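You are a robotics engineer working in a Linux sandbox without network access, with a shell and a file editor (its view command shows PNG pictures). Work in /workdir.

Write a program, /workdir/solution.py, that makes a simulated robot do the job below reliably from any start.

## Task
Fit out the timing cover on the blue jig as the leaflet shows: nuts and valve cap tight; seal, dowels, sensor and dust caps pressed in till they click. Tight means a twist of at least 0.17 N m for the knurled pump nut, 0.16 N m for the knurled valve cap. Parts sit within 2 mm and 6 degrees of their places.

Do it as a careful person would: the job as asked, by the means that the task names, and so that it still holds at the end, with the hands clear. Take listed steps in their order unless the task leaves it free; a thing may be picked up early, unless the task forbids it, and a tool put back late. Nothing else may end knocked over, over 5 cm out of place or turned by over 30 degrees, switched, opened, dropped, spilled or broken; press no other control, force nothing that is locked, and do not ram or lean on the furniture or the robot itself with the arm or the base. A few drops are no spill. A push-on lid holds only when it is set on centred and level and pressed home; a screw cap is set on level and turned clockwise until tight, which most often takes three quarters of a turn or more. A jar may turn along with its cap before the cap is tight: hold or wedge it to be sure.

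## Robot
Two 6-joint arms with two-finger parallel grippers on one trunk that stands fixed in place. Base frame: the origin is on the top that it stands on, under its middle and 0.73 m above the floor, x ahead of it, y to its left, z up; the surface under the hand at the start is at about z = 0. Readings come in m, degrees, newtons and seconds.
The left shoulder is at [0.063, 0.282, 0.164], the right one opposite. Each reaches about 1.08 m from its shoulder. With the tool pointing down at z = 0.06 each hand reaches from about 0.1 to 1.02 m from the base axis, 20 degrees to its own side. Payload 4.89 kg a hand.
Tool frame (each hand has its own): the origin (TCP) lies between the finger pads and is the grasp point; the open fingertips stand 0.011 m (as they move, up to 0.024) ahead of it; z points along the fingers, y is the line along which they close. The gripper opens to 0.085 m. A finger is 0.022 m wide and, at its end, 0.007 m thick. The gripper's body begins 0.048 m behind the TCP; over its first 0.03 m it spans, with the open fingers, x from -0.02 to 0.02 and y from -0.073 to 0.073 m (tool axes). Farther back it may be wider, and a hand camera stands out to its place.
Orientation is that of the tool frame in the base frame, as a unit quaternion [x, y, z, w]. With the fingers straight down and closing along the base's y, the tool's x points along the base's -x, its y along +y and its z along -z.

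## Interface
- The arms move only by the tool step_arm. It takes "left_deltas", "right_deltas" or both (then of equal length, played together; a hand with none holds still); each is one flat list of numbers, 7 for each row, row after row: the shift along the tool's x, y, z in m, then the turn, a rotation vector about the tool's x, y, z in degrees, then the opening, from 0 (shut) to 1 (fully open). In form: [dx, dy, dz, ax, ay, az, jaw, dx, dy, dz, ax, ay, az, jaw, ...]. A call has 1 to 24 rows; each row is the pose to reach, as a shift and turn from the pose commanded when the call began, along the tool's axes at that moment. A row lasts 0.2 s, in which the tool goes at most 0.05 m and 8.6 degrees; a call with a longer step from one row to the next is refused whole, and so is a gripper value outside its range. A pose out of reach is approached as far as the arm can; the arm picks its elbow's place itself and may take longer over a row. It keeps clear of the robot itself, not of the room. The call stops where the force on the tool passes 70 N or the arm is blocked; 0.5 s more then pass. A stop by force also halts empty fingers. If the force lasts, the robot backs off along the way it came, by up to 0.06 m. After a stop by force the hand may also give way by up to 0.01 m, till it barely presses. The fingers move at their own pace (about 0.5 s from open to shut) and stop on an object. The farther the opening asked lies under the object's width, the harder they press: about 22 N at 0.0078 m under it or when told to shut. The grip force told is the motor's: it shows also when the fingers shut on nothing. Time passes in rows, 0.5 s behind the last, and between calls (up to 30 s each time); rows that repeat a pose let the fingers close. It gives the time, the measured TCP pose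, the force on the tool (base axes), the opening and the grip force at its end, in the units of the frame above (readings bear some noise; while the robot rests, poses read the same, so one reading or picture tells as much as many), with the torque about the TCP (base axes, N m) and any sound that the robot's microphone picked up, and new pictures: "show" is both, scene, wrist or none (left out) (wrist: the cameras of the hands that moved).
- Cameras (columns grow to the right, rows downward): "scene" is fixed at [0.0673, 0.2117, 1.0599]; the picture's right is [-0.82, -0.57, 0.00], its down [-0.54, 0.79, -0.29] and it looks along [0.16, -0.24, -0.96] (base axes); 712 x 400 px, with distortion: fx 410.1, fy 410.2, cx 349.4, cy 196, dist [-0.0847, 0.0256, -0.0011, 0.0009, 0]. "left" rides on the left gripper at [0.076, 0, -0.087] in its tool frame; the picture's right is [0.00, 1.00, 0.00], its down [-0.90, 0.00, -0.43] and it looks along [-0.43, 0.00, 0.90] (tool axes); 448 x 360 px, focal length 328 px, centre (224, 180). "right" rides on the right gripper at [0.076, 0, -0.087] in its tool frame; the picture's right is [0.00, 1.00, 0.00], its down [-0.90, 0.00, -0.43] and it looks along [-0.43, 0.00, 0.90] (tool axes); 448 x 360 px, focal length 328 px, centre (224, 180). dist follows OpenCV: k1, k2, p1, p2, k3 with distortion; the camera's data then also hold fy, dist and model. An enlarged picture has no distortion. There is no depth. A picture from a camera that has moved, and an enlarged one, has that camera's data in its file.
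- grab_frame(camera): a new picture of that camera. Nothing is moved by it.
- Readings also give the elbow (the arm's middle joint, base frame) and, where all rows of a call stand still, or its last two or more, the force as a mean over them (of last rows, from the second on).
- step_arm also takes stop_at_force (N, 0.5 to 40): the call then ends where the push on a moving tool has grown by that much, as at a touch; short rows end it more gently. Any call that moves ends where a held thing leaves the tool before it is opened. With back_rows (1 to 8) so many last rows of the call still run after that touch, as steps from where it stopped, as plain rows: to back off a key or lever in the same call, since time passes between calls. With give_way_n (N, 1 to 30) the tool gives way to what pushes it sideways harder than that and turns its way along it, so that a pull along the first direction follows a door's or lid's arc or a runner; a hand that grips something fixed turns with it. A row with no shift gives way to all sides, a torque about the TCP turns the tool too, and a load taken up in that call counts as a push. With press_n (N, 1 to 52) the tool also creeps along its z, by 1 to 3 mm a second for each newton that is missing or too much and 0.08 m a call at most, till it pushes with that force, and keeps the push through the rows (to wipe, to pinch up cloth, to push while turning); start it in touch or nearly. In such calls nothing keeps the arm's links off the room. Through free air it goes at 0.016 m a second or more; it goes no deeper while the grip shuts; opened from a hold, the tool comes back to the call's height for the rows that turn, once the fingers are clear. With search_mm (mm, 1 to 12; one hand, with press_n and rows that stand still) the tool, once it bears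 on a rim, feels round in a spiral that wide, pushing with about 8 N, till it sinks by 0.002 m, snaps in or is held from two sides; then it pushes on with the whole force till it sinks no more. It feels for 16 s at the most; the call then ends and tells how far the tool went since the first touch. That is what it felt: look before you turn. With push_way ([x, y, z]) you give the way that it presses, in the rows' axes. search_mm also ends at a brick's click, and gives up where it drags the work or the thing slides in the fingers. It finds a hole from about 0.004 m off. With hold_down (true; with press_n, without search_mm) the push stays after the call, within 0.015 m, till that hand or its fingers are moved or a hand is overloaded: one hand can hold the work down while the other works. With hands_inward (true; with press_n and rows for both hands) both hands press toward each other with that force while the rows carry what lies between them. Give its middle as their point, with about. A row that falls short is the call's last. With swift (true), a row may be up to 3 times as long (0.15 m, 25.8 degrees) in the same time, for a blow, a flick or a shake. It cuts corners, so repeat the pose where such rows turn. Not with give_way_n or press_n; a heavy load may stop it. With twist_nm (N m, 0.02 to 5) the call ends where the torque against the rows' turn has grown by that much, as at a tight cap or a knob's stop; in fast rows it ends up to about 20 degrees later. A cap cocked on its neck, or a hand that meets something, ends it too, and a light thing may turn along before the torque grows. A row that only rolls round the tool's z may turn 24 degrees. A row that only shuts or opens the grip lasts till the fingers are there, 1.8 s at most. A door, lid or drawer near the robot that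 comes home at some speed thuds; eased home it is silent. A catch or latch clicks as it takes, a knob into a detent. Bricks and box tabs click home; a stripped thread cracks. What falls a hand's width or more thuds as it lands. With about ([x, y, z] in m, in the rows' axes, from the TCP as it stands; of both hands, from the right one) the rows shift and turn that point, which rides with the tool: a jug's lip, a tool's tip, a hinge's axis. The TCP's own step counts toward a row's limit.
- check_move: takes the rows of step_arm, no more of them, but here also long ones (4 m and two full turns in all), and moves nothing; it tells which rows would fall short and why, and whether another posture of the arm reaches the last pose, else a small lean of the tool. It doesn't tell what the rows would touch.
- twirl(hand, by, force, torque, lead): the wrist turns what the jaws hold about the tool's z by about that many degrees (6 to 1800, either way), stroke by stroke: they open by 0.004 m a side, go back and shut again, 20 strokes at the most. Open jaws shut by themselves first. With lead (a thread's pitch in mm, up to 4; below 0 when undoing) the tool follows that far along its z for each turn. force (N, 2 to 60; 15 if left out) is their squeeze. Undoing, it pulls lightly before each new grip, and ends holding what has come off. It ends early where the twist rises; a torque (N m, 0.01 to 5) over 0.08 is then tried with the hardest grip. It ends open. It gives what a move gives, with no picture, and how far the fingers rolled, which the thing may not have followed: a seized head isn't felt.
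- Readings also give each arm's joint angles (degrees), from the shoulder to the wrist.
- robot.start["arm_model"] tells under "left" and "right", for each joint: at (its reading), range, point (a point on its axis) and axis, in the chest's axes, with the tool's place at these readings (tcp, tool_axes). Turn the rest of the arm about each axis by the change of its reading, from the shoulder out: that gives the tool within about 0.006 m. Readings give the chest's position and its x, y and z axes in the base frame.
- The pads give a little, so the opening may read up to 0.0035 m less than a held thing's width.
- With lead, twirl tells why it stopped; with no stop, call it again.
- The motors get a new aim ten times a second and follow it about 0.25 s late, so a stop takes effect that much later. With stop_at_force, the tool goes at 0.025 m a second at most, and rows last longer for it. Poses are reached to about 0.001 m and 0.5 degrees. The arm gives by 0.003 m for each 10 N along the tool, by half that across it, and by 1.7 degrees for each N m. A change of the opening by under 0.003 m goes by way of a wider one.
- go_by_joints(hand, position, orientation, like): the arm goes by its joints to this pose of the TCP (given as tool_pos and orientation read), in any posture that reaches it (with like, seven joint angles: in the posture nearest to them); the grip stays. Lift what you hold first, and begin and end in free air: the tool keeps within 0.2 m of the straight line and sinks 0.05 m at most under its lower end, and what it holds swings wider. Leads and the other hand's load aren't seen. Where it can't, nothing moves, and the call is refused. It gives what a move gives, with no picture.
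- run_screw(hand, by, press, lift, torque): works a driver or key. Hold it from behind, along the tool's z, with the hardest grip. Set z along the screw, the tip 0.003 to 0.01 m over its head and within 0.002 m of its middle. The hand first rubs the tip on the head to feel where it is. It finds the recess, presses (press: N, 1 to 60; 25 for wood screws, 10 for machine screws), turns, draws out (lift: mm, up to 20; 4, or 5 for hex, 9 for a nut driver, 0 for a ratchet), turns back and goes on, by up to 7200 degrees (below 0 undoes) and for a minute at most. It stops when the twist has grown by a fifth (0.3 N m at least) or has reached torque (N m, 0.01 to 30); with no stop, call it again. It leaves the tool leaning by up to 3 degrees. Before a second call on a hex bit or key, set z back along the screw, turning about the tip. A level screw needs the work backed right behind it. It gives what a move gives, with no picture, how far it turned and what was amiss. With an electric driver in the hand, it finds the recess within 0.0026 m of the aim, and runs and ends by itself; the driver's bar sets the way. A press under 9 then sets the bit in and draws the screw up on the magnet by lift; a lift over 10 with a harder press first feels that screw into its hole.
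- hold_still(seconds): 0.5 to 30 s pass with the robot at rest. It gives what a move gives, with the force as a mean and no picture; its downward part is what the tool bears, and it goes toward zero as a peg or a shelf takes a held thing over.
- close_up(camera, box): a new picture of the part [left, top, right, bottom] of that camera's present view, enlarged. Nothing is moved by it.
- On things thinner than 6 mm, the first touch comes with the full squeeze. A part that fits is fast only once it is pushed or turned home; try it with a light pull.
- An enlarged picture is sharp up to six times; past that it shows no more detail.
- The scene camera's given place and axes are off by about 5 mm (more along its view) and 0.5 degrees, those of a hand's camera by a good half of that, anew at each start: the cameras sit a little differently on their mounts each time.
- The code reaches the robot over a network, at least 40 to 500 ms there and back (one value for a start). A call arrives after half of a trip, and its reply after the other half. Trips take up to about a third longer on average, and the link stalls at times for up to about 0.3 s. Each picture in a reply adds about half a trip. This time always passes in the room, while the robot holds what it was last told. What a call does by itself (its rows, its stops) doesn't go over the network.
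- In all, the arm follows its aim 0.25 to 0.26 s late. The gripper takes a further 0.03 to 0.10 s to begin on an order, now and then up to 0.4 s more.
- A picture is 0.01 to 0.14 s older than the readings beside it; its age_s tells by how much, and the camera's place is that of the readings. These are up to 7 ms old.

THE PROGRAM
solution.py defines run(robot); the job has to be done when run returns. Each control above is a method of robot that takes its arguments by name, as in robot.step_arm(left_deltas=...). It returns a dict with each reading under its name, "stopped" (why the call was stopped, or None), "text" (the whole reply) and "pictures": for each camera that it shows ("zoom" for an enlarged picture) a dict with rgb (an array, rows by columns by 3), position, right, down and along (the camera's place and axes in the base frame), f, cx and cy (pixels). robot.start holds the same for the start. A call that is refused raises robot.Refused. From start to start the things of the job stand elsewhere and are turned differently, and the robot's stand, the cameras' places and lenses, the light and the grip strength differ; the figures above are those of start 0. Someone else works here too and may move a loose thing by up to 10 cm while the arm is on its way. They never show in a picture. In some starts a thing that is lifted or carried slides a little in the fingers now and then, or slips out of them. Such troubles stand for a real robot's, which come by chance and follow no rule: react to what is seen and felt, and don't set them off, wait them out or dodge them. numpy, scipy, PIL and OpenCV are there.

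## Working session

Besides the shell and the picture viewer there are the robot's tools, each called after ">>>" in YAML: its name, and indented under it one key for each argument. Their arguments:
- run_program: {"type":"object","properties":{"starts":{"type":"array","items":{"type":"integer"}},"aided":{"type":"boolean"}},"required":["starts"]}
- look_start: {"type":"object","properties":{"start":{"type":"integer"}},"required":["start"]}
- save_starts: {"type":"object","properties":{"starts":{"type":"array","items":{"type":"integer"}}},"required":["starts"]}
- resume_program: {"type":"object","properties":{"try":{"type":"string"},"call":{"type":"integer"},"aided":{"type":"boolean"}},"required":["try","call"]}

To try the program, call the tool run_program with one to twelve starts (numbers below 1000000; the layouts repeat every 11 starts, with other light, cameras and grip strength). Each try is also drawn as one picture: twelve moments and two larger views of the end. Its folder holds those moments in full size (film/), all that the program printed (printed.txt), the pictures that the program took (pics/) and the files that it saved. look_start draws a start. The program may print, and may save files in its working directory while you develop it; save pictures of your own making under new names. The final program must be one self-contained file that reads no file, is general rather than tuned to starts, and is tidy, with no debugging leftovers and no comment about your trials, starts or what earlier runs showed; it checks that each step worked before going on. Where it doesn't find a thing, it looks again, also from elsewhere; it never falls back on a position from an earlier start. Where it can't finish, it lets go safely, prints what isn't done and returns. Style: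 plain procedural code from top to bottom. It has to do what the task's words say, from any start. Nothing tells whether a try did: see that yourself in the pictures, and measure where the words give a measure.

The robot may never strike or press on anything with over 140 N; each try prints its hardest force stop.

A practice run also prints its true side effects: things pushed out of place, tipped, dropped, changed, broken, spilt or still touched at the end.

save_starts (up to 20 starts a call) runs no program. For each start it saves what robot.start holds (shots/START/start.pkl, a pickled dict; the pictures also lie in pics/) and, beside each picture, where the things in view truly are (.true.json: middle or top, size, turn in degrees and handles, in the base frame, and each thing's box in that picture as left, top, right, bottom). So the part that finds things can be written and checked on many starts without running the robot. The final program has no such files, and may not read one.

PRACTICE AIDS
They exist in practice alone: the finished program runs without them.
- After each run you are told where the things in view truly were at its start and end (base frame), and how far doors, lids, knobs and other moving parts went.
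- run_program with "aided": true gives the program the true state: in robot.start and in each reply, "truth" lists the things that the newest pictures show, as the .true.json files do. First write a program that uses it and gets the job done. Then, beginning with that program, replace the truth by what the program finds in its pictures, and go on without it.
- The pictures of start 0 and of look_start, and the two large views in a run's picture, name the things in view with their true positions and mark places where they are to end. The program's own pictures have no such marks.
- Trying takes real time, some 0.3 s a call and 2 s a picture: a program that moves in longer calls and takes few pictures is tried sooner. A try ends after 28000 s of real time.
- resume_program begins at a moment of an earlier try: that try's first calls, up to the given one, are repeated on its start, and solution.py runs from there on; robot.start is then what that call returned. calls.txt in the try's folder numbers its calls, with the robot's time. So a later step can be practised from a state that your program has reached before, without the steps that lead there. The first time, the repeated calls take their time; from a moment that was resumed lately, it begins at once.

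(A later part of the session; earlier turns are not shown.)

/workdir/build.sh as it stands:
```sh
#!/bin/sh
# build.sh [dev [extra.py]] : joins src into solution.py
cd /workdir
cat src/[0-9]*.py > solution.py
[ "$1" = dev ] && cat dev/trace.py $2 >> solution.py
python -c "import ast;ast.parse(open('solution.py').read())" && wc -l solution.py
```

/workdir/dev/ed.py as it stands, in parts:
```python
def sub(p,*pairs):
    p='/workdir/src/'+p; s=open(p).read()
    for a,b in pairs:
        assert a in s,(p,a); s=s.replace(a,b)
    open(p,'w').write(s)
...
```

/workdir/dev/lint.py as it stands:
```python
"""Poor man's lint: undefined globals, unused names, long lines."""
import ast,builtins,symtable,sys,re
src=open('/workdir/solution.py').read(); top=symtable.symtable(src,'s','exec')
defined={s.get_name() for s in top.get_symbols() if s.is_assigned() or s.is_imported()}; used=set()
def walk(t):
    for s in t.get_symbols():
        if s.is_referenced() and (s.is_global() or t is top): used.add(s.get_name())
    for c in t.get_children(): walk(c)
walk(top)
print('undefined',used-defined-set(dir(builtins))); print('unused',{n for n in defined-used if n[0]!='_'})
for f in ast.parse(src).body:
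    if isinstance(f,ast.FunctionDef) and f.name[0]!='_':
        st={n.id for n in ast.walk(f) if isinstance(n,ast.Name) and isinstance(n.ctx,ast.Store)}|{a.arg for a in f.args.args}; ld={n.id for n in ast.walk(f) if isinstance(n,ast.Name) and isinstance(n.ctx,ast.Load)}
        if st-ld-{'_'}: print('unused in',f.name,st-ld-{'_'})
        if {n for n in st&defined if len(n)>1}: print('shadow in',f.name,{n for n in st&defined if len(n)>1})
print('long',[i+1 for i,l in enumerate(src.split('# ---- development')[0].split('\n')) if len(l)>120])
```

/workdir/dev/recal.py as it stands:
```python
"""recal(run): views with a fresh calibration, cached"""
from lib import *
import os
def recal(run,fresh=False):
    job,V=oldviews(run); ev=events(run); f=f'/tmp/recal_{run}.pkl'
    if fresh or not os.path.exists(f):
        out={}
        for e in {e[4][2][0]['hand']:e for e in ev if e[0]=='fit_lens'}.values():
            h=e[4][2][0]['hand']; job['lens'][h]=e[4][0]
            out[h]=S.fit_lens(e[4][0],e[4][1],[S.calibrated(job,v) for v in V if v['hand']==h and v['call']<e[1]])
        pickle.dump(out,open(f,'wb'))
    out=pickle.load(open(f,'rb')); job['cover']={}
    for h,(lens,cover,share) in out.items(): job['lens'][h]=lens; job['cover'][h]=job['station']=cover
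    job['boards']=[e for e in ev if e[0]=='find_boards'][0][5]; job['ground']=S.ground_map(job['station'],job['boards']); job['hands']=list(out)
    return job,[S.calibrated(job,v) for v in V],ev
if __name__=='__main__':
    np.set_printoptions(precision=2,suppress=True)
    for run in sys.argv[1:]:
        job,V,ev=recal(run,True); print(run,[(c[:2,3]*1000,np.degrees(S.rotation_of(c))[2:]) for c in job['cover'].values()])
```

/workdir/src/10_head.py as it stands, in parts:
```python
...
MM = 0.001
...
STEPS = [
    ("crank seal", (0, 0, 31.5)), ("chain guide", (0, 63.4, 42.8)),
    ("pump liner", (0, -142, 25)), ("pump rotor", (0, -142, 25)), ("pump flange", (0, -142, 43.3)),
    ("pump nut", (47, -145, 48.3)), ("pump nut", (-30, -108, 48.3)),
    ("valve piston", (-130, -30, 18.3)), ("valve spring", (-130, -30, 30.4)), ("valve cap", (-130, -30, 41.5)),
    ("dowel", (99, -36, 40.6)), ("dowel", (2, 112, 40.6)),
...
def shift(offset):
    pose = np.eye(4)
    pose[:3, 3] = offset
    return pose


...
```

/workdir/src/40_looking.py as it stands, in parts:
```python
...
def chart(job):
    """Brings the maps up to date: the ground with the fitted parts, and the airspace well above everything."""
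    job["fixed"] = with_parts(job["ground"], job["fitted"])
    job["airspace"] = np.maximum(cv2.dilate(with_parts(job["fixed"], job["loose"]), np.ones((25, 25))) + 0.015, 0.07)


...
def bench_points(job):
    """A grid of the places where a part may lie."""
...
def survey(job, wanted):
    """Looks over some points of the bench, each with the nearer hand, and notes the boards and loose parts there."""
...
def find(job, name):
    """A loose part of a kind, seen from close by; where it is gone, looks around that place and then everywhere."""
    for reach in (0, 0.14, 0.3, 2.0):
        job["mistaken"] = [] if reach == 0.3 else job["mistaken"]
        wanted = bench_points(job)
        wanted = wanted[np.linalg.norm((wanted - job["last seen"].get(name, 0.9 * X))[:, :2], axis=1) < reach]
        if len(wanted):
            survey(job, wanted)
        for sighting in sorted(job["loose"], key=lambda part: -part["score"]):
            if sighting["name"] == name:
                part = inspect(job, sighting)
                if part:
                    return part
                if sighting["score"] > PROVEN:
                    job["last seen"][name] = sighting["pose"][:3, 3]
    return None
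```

```bash
cd /workdir && cat src/55_handling.py src/60_job.py; cat dev/s1.py
```

```text
# ----------------------------------------------------------------------------------------------------- handling

def over(job, hand, tool, way=Z):
    """The nearest pose in free air that lies some way up from a pose."""
    points = moved(tool, riding_points(job, hand))
    rises = (rise for rise in np.arange(5, 150, 4) * MM if gap_under(job["airspace"], points + rise * way) > MM)
    return shift(next(rises, 0.15) * way) @ tool


def approach(job, options):
    """Brings a hand to hover at the first of some stances that the robot accepts; gives that stance, or None."""
    patience = len(job["refused"]) + 8
    for stance in options:
        hand, hover = stance["hand"], stance["hover"]
        if len(job["refused"]) < patience and not was_refused(job, stance["joints"]):
            job["jaw"][use(job, hand)] = 0 if job["held"][hand] else stance["opening"]
            entry = max((over(job, hand, hover, way) for way in (Z, -hover[:3, 2])),
                        key=functools.partial(elbow_room, job, hand))
            path = route(job, hand, entry, [hover, stance["tool"]])
            if path:
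                return stance if follow(job, hand, path) and not creep(job, hand, hover) else None
            job["refused"].append(stance["joints"])
    return None


def elbow_room(job, hand, tool):
    return min(body_gap(job, hand, tool, riding_points(job, hand)), 4 * BODY_MARGIN)


def withdraw(job, hand, back):
    """Draws the tool back a little and then into free air, upward or along itself; False if something held it."""
    tool, paths = job["tool"][hand], []
    for share, way in [(1, Z)] + [(share, -tool[:3, 2]) for share in (1, 0.3, 0)]:
        clear = shift(share * back) @ tool
        paths.append(straight(tool, clear, 4 * MM) + straight(clear, over(job, hand, clear, way)))
    paths[:2] = sorted(paths[:2], key=lambda path: -elbow_room(job, hand, path[-1]))
    for path in paths:
        if min(elbow_room(job, hand, pose) for pose in path) == 4 * BODY_MARGIN or can_follow(job, hand, path):
            break
    return not play(job, hand, path[:MAX_ROWS], stop_at_force=12)["stopped"]


def shut(job, hand, name, tool):
    """Shuts the fingers on a part at a pose of the tool, so that they meet it softly; False if they do not hold it."""
    job["jaw"][hand] = 0
    play(job, hand, [tool] * 4, [width_of(name) + 3 * MM, width_of(name) - 1.5 * MM])
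    return has_hold(job, hand, name)


def has_hold(job, hand, name):
    return job["jaw"][hand] == 0 and abs(job["width"][hand] + MM - width_of(name)) < 3.5 * MM


def let_go(job, hand, opening):
    """Opens the fingers and draws the hand away from what they held."""
    job["held"][hand] = None
    set_jaw(job, hand, opening)
    withdraw(job, hand, -0.025 * job["tool"][hand][:3, 2])


def pick_up(job, part, plan):
    """From where it hovers, the hand takes a part and lifts it into free air; False if it does not hold it then."""
    hand, name = plan["hand"], part["name"]
    middle, radius = middle_of(name, plan["pose"]), shape_of(name)["radius"]
    patches = patches_of([take_view(job, hand, middle, radius + 10 * MM)], middle, radius + 10 * MM, radius / 40)
    pose = fit_pose(name, plan["pose"], patches, job["fixed"], (4, 3, 2, 2),
                    (plan["pose"], np.diag([1 / MM, 1 / MM, 50 / MM, 3000, 3000, 100])))
    tool = pose @ inverse(plan["pose"]) @ plan["tool"]
    if likeness(name, pose, patches, job["fixed"]) < 0.55 * part["score"]:
        return False
    if not creep(job, hand, tool) and shut(job, hand, name, tool):
        offset = (inverse(job["felt"][hand]) @ tool)[:3, 3] * (1, 0, 1)
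        job["held"][hand] = dict(name=name, pose=shift(offset) @ inverse(tool) @ pose)
        job["loose"] = without(job["loose"], [part])
        chart(job)
        if withdraw(job, hand, 0.02 * Z) and has_hold(job, hand, name):
            return True
        job["loose"].append(part)
        chart(job)
        if has_hold(job, hand, name):
            creep(job, hand, tool, 5 * MM, 2)
    if job["width"][hand] > 3 * MM:
        job["refused"].append(plan["joints"])
    let_go(job, hand, plan["opening"])
    return False


def take(job, part, place):
    """Picks a part up by the best plan that the robot accepts; gives that plan, or None if the part is not in hand."""
    for _ in range(3):
        plans = plans_for(job, part, place)
        plan = approach(job, plans)
        if plan:
            return plan if pick_up(job, part, plan) else None
        if not plans:
            part["hemmed in"] = True
            break
    return None


def put_down(job, plan):
    """Sets the held part down at a bare place; if it has slipped out of the fingers, notes where to look for it."""
    hand, held = plan["hand"], job["held"][plan["hand"]]
    name, grip, put = held["name"], dict(plan["grip"]), None
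    if abs(grip["pitch"]) < STEEP:
        grip["tool"] = inverse(held["pose"])
    for spot in free_spots(job, hand, name, job["tool"][hand][:3, 3]):
        if has_hold(job, hand, name) and not put:
            maps = room_maps(job, None)
            puts = bench_stances(job, hand, name, [spot], grip, maps)
            if puts and abs(grip["pitch"]) > STEEP:
                puts = with_way_on(job, hand, name, grip, puts, maps)
            put = approach(job, handiest(puts.values(), job["joints"][hand]))
    if has_hold(job, hand, name):
        tool = job["tool"][hand]
        rest = put["tool"] if put else shift(-gap_under(job["fixed"], moved(tool, riding_points(job, hand))) * Z) @ tool
        creep(job, hand, shift(-8 * MM * Z) @ rest, 14 * MM, 2)
        job["loose"].append(dict(name=name, pose=job["tool"][hand] @ held["pose"], score=1.0))
        chart(job)
    job["last seen"][name] = job["tool"][hand][:3, 3]
    let_go(job, hand, (put or plan)["opening"])


def check_hold(job, hand):
    """Looks how the held part sits between the fingers and notes it; False if it had better be gripped anew.

    The fingers' pads leave it free to slide, to swing about the line between them and, if round, to turn on its axis.
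    """
    held = job["held"][hand]
    name, radius = held["name"], shape_of(held["name"])["radius"]
    middle = middle_of(name, job["felt"][hand] @ held["pose"])
    view = take_view(job, hand, middle, radius + 10 * MM)
    coarse, sharp = (patches_of([view], middle, radius + 20 * MM, radius / count) for count in (30, 90))
    (x, y, z), axis = view["tool"][:3, :3].T, (view["tool"] @ held["pose"])[:3, 2]
    firmness = np.zeros((6, 6))
    firmness[:3, :3] = x / MM, 10 * y / MM, 3 * z / MM
    firmness[3:, 3:] = 300 * np.cross(y, axis), 20 * y, (300 if "azimuths" in PARTS[name] else 6) * axis
    fits = []
    for slide in (0, 3 * MM, -3 * MM):
        guess = view["tool"] @ shift(slide * X) @ held["pose"]
        pose = fit_pose(name, guess, coarse, job["fixed"], (3, 3, 2, 2), (guess, firmness))
        pose = fit_pose(name, pose, sharp, job["fixed"], (5, 4, 3, 2, 2), (guess, firmness))
        fits.append((likeness(name, pose, coarse, job["fixed"]) + 0.1 * (not slide), inverse(view["tool"]) @ pose))
    score, pose = max(fits, key=lambda fit: fit[0])
    _say("hold", score, (middle_of(name, pose) - middle_of(name, held["pose"])) * 1000, np.degrees(rotation_of(pose @ inverse(held["pose"]))))
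    measured = "holes" in PARTS[name] and score > PROVEN
    steady = (distance(middle_of(name, pose), middle_of(name, held["pose"])) < 1.8 * MM
              and angle_between(pose[:3, 2], held["pose"][:3, 2]) < 4)
    if measured or score > LIKELY and not steady:
        held["pose"] = pose
    return measured or steady and score > CHANCE


def push_down(job, hand, force, **options):
    """Presses straight down with a force."""
    play(job, hand, [job["tool"][hand]] * 6, press_n=force, push_way=(-job["tool"][hand][2, :3]).tolist(), **options)


def set_in(job, hand, put):
    """Lowers the held part into its seat; False if it stays out.

    Where it catches, it is lifted and tried again a little to one side, and then the tool feels round for the way in.
    """
    name, held = job["held"][hand]["name"], job["held"][hand]["pose"]
    part, pose = PARTS[name], put["tool"] @ held
    seated = shift((put["seat"] - pose)[:3, 3]) @ about(pose[:3, 3], swing(pose[:3, 2], Z)) @ put["tool"]
    seated = put["seat"] @ inverse(held) if "holes" in part else seated
    stop = put["drop"] + part["proud"] * MM
    for count in range(part["tries"] + 2):
        goal = shift(moved(turn(Z, 137.5 * count), 0.35 * MM * math.sqrt(count) * X)) @ seated
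        creep(job, hand, shift((part["travel"] + 3) * MM * Z) @ goal, force=10 if count else 3)
        creep(job, hand, shift((stop if put["drop"] else stop - 3 * MM) * Z) @ goal, 1.0, 3)
        _say("stop", (job["felt"][hand] - shift(stop * Z) @ seated)[:3, 3] * 1000)
        if count >= part["tries"] and has_hold(job, hand, name) and (job["felt"][hand] - seated)[2, 3] > stop + SLACK:
            push_down(job, hand, 10, search_mm=3)
            _say("searched", (job["felt"][hand] - shift(stop * Z) @ seated)[:3, 3] * 1000)
        if not has_hold(job, hand, name) or (job["felt"][hand] - seated)[2, 3] < stop + SLACK:
            return True
    return False


def screw_home(job, hand, name, put):
    """Turns a part clockwise on its thread, stroke by stroke, till it twice resists the twist; False if it does not."""
    start, pace = shift((job["felt"][hand] - put["tool"])[2, 3] * Z) @ put["tool"], 7.5
    for _ in range(3600 // put["stroke"]):
        if not has_hold(job, hand, name):
            break
        stroke = [shift(-LEAD * angle / 360 * Z) @ about(put["seat"][:3, 3], turn(Z, -angle)) @ start
                  for angle in np.arange(pace, put["stroke"] + 1, pace)[:20]]
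        stopped = play(job, hand, stroke, twist_nm=TIGHT + np.clip(job["load"][hand][5], 0, 0.15))["stopped"]
        resisted = "torque" in (stopped or "")
        if resisted and pace < 2:
            return True
        done = angle_between(start[:3, 1], job["tool"][hand][:3, 1])
        start = shift(max(-LEAD * done / 360, (put["tool"] - start)[2, 3]) * Z) @ start
        job["jaw"][hand] = put["opening"]
        play(job, hand, [job["tool"][hand]] * 2 + stroke[:int(done / pace)][::-1] + [start] * 2)
        shut(job, hand, name, start)
        pace = 1.5 if resisted else 7.5
    return False


def has_clicked(job):
    return [sound for sound in job["heard"] if sound in ("snap", "pop")][-1:] == ["snap"]


def feel_top(job, hand, name, puts):
    """Touches a part in its seat with the fingertips and presses it home if need be; gives how high it then stands."""
    part, shape, options = PARTS[name], shape_of(name), []
    opening, pressed = part["probe"] * MM, part["fix"] == "press"
    for put in puts:
        tool = shift(moved(put["seat"], shape["height"] * Z) - put["tool"][:3, 3]) @ put["tool"]
        x, y, z = moved(inverse(tool) @ put["seat"], shape["surface"]).T
        under = (abs(x) < FINGER[0][0]) & (abs(y) > opening / 2) & (abs(y) < opening / 2 + FINGER[0][1])
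        tool = tool @ shift((z[under].min() - tips_ahead(opening)) * Z)
        options.append(dict(put, tool=tool, hover=shift((part["travel"] + 6) * MM * Z) @ tool, opening=opening))
    stance = approach(job, handiest(options, job["joints"][hand]))
    if not stance:
        withdraw(job, hand, 0.01 * Z)
        return math.inf
    creep(job, hand, shift((3 if pressed else -4) * MM * Z) @ stance["tool"], 8 * MM, 3)
    for force in (25, 35, 45) if pressed else (10,):
        excess = (job["felt"][hand] - stance["tool"])[2, 3]
        _say("top", excess * 1000)
        if (excess > SLACK or pressed and not has_clicked(job)) and -3 * MM < excess < (9 if pressed else 4) * MM:
            push_down(job, hand, force)
            play(job, hand, straight(job["tool"][hand], shift((force / 2 + 3) * MM * Z) @ job["felt"][hand], 4 * MM))
            creep(job, hand, shift(-4 * MM * Z) @ stance["tool"], 8 * MM, 3)
    excess = (job["felt"][hand] - stance["tool"])[2, 3]
    withdraw(job, hand, 0.01 * Z)
    return excess


def make_fast(job, hand, name, put, puts):
    """Screws or presses home the part in its seat, lets go and feels whether it is in; False if not, or not fast."""
    fix = PARTS[name]["fix"]
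    for tries_left in (2, 1, 0):
        tight = fix != "screw" or screw_home(job, hand, name, put)
        let_go(job, hand, put["opening"])
        excess = feel_top(job, hand, name, puts)
        if abs(excess) < 2 * MM and tight and (fix != "press" or has_clicked(job)):
            return True
        on_thread = fix == "screw" and -2 * MM < excess < (PARTS[name]["proud"] + 2) * MM
        put = approach(job, puts) if on_thread and tries_left else None
        if not put:
            break
        if not creep(job, hand, shift(excess * Z) @ put["tool"]):
            shut(job, hand, name, job["tool"][hand])
    return False


def install(job, plan, fussy):
    """Carries the held part to its seat, makes it fast and checks it; False if it is not in and fast after that.

    While fussy, it does not set in a part that has slid in the fingers. One that has slipped out right over its seat
    may have gone in all the same.
    """
    hand, name = plan["hand"], job["held"][plan["hand"]]["name"]
    put, job["heard"] = approach(job, plan["puts"]), []
    part = dict(name=name, pose=plan["puts"][0]["seat"], score=1.0)
    if not has_hold(job, hand, name):
        if distance((job["tool"][hand] @ job["held"][hand]["pose"])[:2, 3], part["pose"][:2, 3]) > 5 * MM:
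            return False
    elif not put or not check_hold(job, hand) and fussy:
        return False
    elif not set_in(job, hand, put):
        withdraw(job, hand, PARTS[name]["travel"] * MM * Z)
        check_hold(job, hand)
        return False
    job["loose"].append(part)
    chart(job)
    if not make_fast(job, hand, name, put or plan["puts"][0], plan["puts"]):
        return False
    job["fitted"].append(part)
    job["loose"] = [other for other in job["loose"] if other["name"] in still_needed(job) and not overlap(part, other)]
    chart(job)
    return True


# ------------------------------------------------------------------------------------------------------ the job

def new_job(robot):
    """Everything that the program knows, as it is at the start."""
    job = {"robot": robot, "hands": list(HANDS), "tool": {}, "felt": {}, "doubt": {}, "joints": {}, "width": {},
           "load": {}, "heard": [], "jaw": dict.fromkeys(HANDS, FULL_WIDTH), "held": dict.fromkeys(HANDS),
           "lens": {hand: dict(mount=MOUNT, scale=1.0, grey=None) for hand in HANDS},
           "offsets": {hand: [] for hand in HANDS}, "cover": {}, "boards": None, "airspace": blank_map() + 0.3,
           "loose": [], "fitted": [], "mistaken": [], "last seen": {}, "refused": []}
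    noted(job, robot.start)
    for hand in HANDS:
        given_tool(job, hand, robot.start["pictures"][hand])
        track(job, hand, None)
    return job


def get_to_know(job):
    """Finds the jig, and surveys the bench with the hands that can reach it; False if it cannot be made out."""
    job["station"] = find_jig(job)
    if job["station"] is None:
        return False
    job["hands"] = [hand for hand in HANDS if distance(moved(MIRROR[hand], ARM_BASE), job["station"][:3, 3]) < 0.8]
    job["ground"] = ground_map(job["station"], [])
    chart(job)
    survey(job, bench_points(job))
    return bool(job["hands"])


def clear_around(job, point, margin, spared):
    """Moves the loose parts within a margin of a point to bare places, all but one; tells whether any was moved."""
    cleared = False
    for sighting in without(job["loose"], [spared]):
        part = inspect(job, sighting) if covers(sighting, point, margin) else None
        plan = take(job, part, None) if part else None
        if plan:
            put_down(job, plan)
            cleared = True
    return cleared


def fit_step(job, name, place):
    """Fits one part, finding and gripping it anew as often as need be; False if that does not succeed."""
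    job["refused"], seat, carried, dead_ends = [], moved(job["station"], np.array(place) * MM), 0, 0
    for _ in range(14):
        clear_around(job, seat, shape_of(name)["radius"], None)
        part = find(job, name)
        if not part:
            break
        plan = take(job, part, place)
        if plan and "seat" in plan["puts"][0]:
            carried += 1
            if install(job, plan, fussy=carried % 3 > 0):
                return True
        if plan and job["held"][plan["hand"]]:
            put_down(job, plan)
        if "hemmed in" in part and not any(clear_around(job, point, 0.06, part)
                                           for point in (middle_of(name, part["pose"]), seat)):
            job["loose"], job["refused"], dead_ends = without(job["loose"], [part]), [], dead_ends + 1
            job["mistaken"].append(part)
            job["last seen"][name] = part["pose"][:3, 3]
            if dead_ends == 3:
                break
    return False


def run(robot):
    job, steps = new_job(robot), list(STEPS)
    if get_to_know(job):
        while steps and fit_step(job, *steps[0]):
            steps.pop(0)
    for hand in HANDS:
        park(job, hand)
    print("Not done: " + ", ".join(name for name, _ in steps) if steps else "The timing cover is fitted out.")
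"""survey regression"""
from recal import *
for s in sys.argv[1:]:
    run=s if 'start' in s else f'007_start{s}'; job,V,ev=recal(run); e=[e for e in ev if e[0]=='spot_parts'][0]
    job.update(fitted=[],loose=[]); S.chart(job); first=[e for e in ev if e[0]=='find_jig'][0][2]
    views=[v for v in V if first<=v['call']<e[1]]; t=time.time()
    found=S.spot_parts([n for n,*_ in S.STEPS],views,job['fixed'],S.bench_points(job),[],[])
    print(run,'layout',int(run.split('start')[1])%11,len(views),'views',f'{time.time()-t:.0f}s'); report(found,truth_of(load(run),e[1])); sys.stdout.flush()
    pickle.dump(dict({k:job[k] for k in('station','boards','cover','hands')},loose=found),open(f'/workdir/dev/survey_{run}.pkl','wb'))
```

```bash
cd /workdir && cat > /tmp/e.py <<'EOF'
import sys; sys.path.insert(0,'/workdir/dev')
from ed import *
sub('40_looking.py',('for reach in (0, 0.14, 0.3, 2.0):','for reach in (0, 0.14, 0.3, 2.0, 2.0):'),
 ('''job["mistaken"] = [] if reach == 0.3 else job["mistaken"]''','''job["mistaken"] = [] if reach == 0.3 else job["mistaken"]'''))
sub('60_job.py',('''    """Finds the jig, and surveys the bench with the hands that can reach it; False if it cannot be made out."""
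''','''    """Finds the jig, and surveys the bench with the hands that can reach it; False if it cannot be made out.

    An empty seat looks somewhat like the part that belongs in it, so sightings there count as mistaken at first.
    """
'''),
('''    chart(job)
    survey(job, bench_points(job))''','''    job["mistaken"] = [dict(name=name, pose=job["station"] @ shift(np.array(place) * MM)) for name, place in STEPS]
    chart(job)
    survey(job, bench_points(job))'''))
EOF
cat dev/ed.py | head -20; python /tmp/e.py; sed -i "s/S.bench_points(job),\[\],\[\])/S.bench_points(job),[],[dict(name=n,pose=job['station']@S.shift(np.array(p)*1e-3)) for n,p in S.STEPS])/" dev/s1.py; ./build.sh dev; cat /tmp/s1a.out | head -40; nproc
```

```text
def sub(p,*pairs):
    p='/workdir/src/'+p; s=open(p).read()
    for a,b in pairs:
        assert a in s,(p,a); s=s.replace(a,b)
    open(p,'w').write(s)
def redef(p,name,text):
    p='/workdir/src/'+p; s=open(p).read(); a=s.index('def '+name+'('); b=s.find('\n\n\n',a)
    open(p,'w').write(s[:a]+text.strip('\n')+(s[b:] if b>0 else '\n'))
2065 solution.py
013_start36 layout 3 36 views 37s
    BAD pump liner    0.57 [ 348. -234.   36.] T6 | knurled pump nut d110 T90
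    ok 15 scores [0.45 0.56 0.63 0.64 0.69]
013_start42 layout 9 31 views 16s
    ok 15 scores [0.59 0.65 0.75 0.76 0.77]
007_start31 layout 9 32 views 63s
    BAD pump liner    0.54 [347. -34.  38.] T4 | pump liner d112 T0
    MISS blued dowel [0.331, 0.502, 0.013] 0
    ok 14 scores [0.61 0.71 0.72 0.72 0.75]
007_start22 layout 0 34 views 44s
    ok 15 scores [0.52 0.64 0.67 0.72 0.73]
007_start30 layout 8 32 views 56s
    ok 15 scores [0.48 0.66 0.71 0.73 0.73]
007_start29 layout 7 33 views 29s
    ok 15 scores [0.67 0.69 0.7  0.71 0.73]
013_start40 layout 7 34 views 25s
    BAD pump liner    0.57 [ 348. -184.   36.] T6 | pump rotor d120 T0
    ok 15 scores [0.62 0.62 0.66 0.66 0.68]
013_start37 layout 4 33 views 29s
    ok  valve cap     0.99 [ 339. -566.   13.] T0 | knurled valve cap d1 T180
    ok 15 scores [0.57 0.62 0.63 0.68 0.68]
007_start25 layout 3 31 views 33s
    ok 15 scores [0.49 0.68 0.75 0.75 0.75]
007_start26 layout 4 36 views 43s
    ok  valve cap     0.98 [ 338. -566.   13.] T0 | knurled valve cap d1 T180
    ok 15 scores [0.58 0.64 0.65 0.66 0.71]
2
```

```bash
cd /workdir/dev && (python s1.py 013_start35 013_start36 > /tmp/s1a.out 2>&1 & python s1.py 013_start40 007_start24 > /tmp/s1b.out 2>&1; wait); cat /tmp/s1a.out /tmp/s1b.out; python lint.py; cat trace.py
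```

```text
013_start35 layout 2 35 views 60s
    ok 15 scores [0.67 0.67 0.74 0.79 0.81]
013_start36 layout 3 36 views 66s
    ok 15 scores [0.52 0.56 0.62 0.73 0.75]
013_start40 layout 7 34 views 51s
    ok 15 scores [0.62 0.66 0.66 0.71 0.78]
007_start24 layout 2 35 views 58s
    ok 15 scores [0.59 0.61 0.67 0.76 0.76]
undefined set()
unused set()
shadow in edges_of {'run'}
shadow in joints_for {'run'}
shadow in stances {'shut'}
long [102, 124, 243, 1117, 1297, 1383, 1438, 1565, 1789]


# ---- development only: records calls and traces functions
import pickle as _pk, time as _tm, traceback as _tb
_FINE=0; _LOG=[]; _TXT=[]; _JOB={}; _T=[0.0]
def _fmt(v):
    if isinstance(v,dict) and 'name' in v and 'pose' in v:
        return f"<{v['name']} {v.get('score',0):.2f} {np.round(middle_of(v['name'],v['pose'])*1000,1).tolist()} T{angle_between(v['pose'][:3,2],Z):.1f}>"
    if isinstance(v,dict) and 'puts' in v:
        return f"<plan {v['hand']} pitch{v['grip']['pitch']} grip{v['grip']['cost']:.1f} cost{v['cost']:.1f} put{v['puts'][0]['cost']:.1f} drop{v['puts'][0].get('drop')} stroke{v['puts'][0].get('stroke')}>"
    if isinstance(v,dict): return '<view>' if 'camera' in v else '{}'
    if isinstance(v,np.ndarray): return str(np.round(np.r_[v[:3,3]*1000,angle_between(v[:3,2],Z)],1).tolist()) if v.shape==(4,4) else str(np.round(v,4 if abs(v).max()<1 and _FINE else 1).tolist()) if v.size<7 else f'a{v.shape}'
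    if isinstance(v,(list,tuple)):
        n=1 if v and isinstance(v[0],dict) and 'name' not in v[0] else 25
        return '['+', '.join(_fmt(x) for x in v[:n])+(f' ..{len(v)}' if len(v)>n else '')+']'
    if isinstance(v,(float,np.floating)): return f'{v:.4f}'
    return str(v)
def _say(*a): _TXT.append(f"[{len(_LOG)-1} {_T[0]:.0f}s] "+' '.join(_fmt(x) for x in a))
def _light(v):
    if isinstance(v,dict): return {k:_light(x) for k,x in v.items() if k not in('robot','airspace','ground','fixed','views','rgb','open')}
    if isinstance(v,(list,tuple)): return type(v)(_light(x) for x in v[:3 if len(v) and isinstance(v[0],dict) and 'hover' in v[0] else 40])
    return v
_EV=[]
def _trace(name):
    f=globals()[name]
    def g(*a,**k):
        n=len(_LOG); t=_tm.process_time(); before=_light(_JOB.get('job',{}))
        if name in _ENTER: _say('>>',name,*[x for x in a if x is not _JOB.get('job')])
        r=f(*a,**k)
        if name=='new_job': _JOB['job']=r; return r
        _say(name,*[x for x in a if x is not _JOB.get('job') and name not in('spot_parts','fit_lens')],'->',r,f'(from {n}, cpu {_tm.process_time()-t:.1f})')
        _EV.append((name,n,len(_LOG),before,_light([x for x in a if x is not _JOB.get('job') and not(isinstance(x,np.ndarray) and x.size>1e5)]),_light(r)))
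        return r
    globals()[name]=g
class _Rec:
    def __init__(s,robot): s.r=robot; s.start=robot.start; s.Refused=robot.Refused; _LOG.append(('start',{},robot.start,0))
    def __getattr__(s,n):
        f=getattr(s.r,n)
        def g(**k):
            t=_tm.time()
            try: r=f(**k)
            except s.Refused as e:
                _LOG.append((n,k,{'text':'REFUSED '+str(e),'stopped':None},0)); _say('REFUSED',n,str(e)); raise
            _LOG.append((n,k,r,_tm.time()-t)); _T[0]=r.get('t',_T[0])
            if n=='check_move' and 'fall short' in r['text']: _say('   check:',r['text'][:170])
            elif n not in('check_move','grab_frame','close_up'):
                extra=[l for l in r['text'].split('\n') if not l.startswith(('t:','left_','right_','chest','left joints','right joints'))]
                hand=k.get('hand') or ('left' if 'left_deltas' in k else 'right')
                opts={a:b for a,b in k.items() if 'deltas' not in a and a!='swift'}
                if extra or opts: _say('  ',n,str(opts)[:90],np.array(r[hand+'_tool_pos'])*1000,'F',np.array(r[hand+'_contact_force']),'Tz',r[hand+'_torque'][2],'w',r[hand+'_gripper_width'],' | '.join(extra).replace("the force on the tool changed by as much as was asked; the commanded pose now lies on the row's line, as far along as the tool got",'touch')[:330])
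            return r
        return g
_ENTER=('fit_step',)
for _n in 'new_job find_jig fit_lens find_boards spot_parts inspect plans_for pick_up check_hold install set_in put_down press_home screw_home feel_top fit_step'.split():
    if _n in globals(): _trace(_n)
_fit=fit_step
def fit_step(job,name,place):
    if not _fit(job,name,place): print('FAILED',name); job['fitted'].append(dict(name='dowel',pose=shift((.7,1.3,0)),score=1.))
    return True
_run=run
def run(robot):
    try: (globals().get('_dev') or _run)(_Rec(robot))
    except Exception: _say(_tb.format_exc()); print(_tb.format_exc()[-700:])
    finally:
        _pk.dump(_LOG,open('log.pkl','wb')); _pk.dump(_EV,open('events.pkl','wb')); open('trace.txt','w').write('\n'.join(_TXT)+'\n')
```

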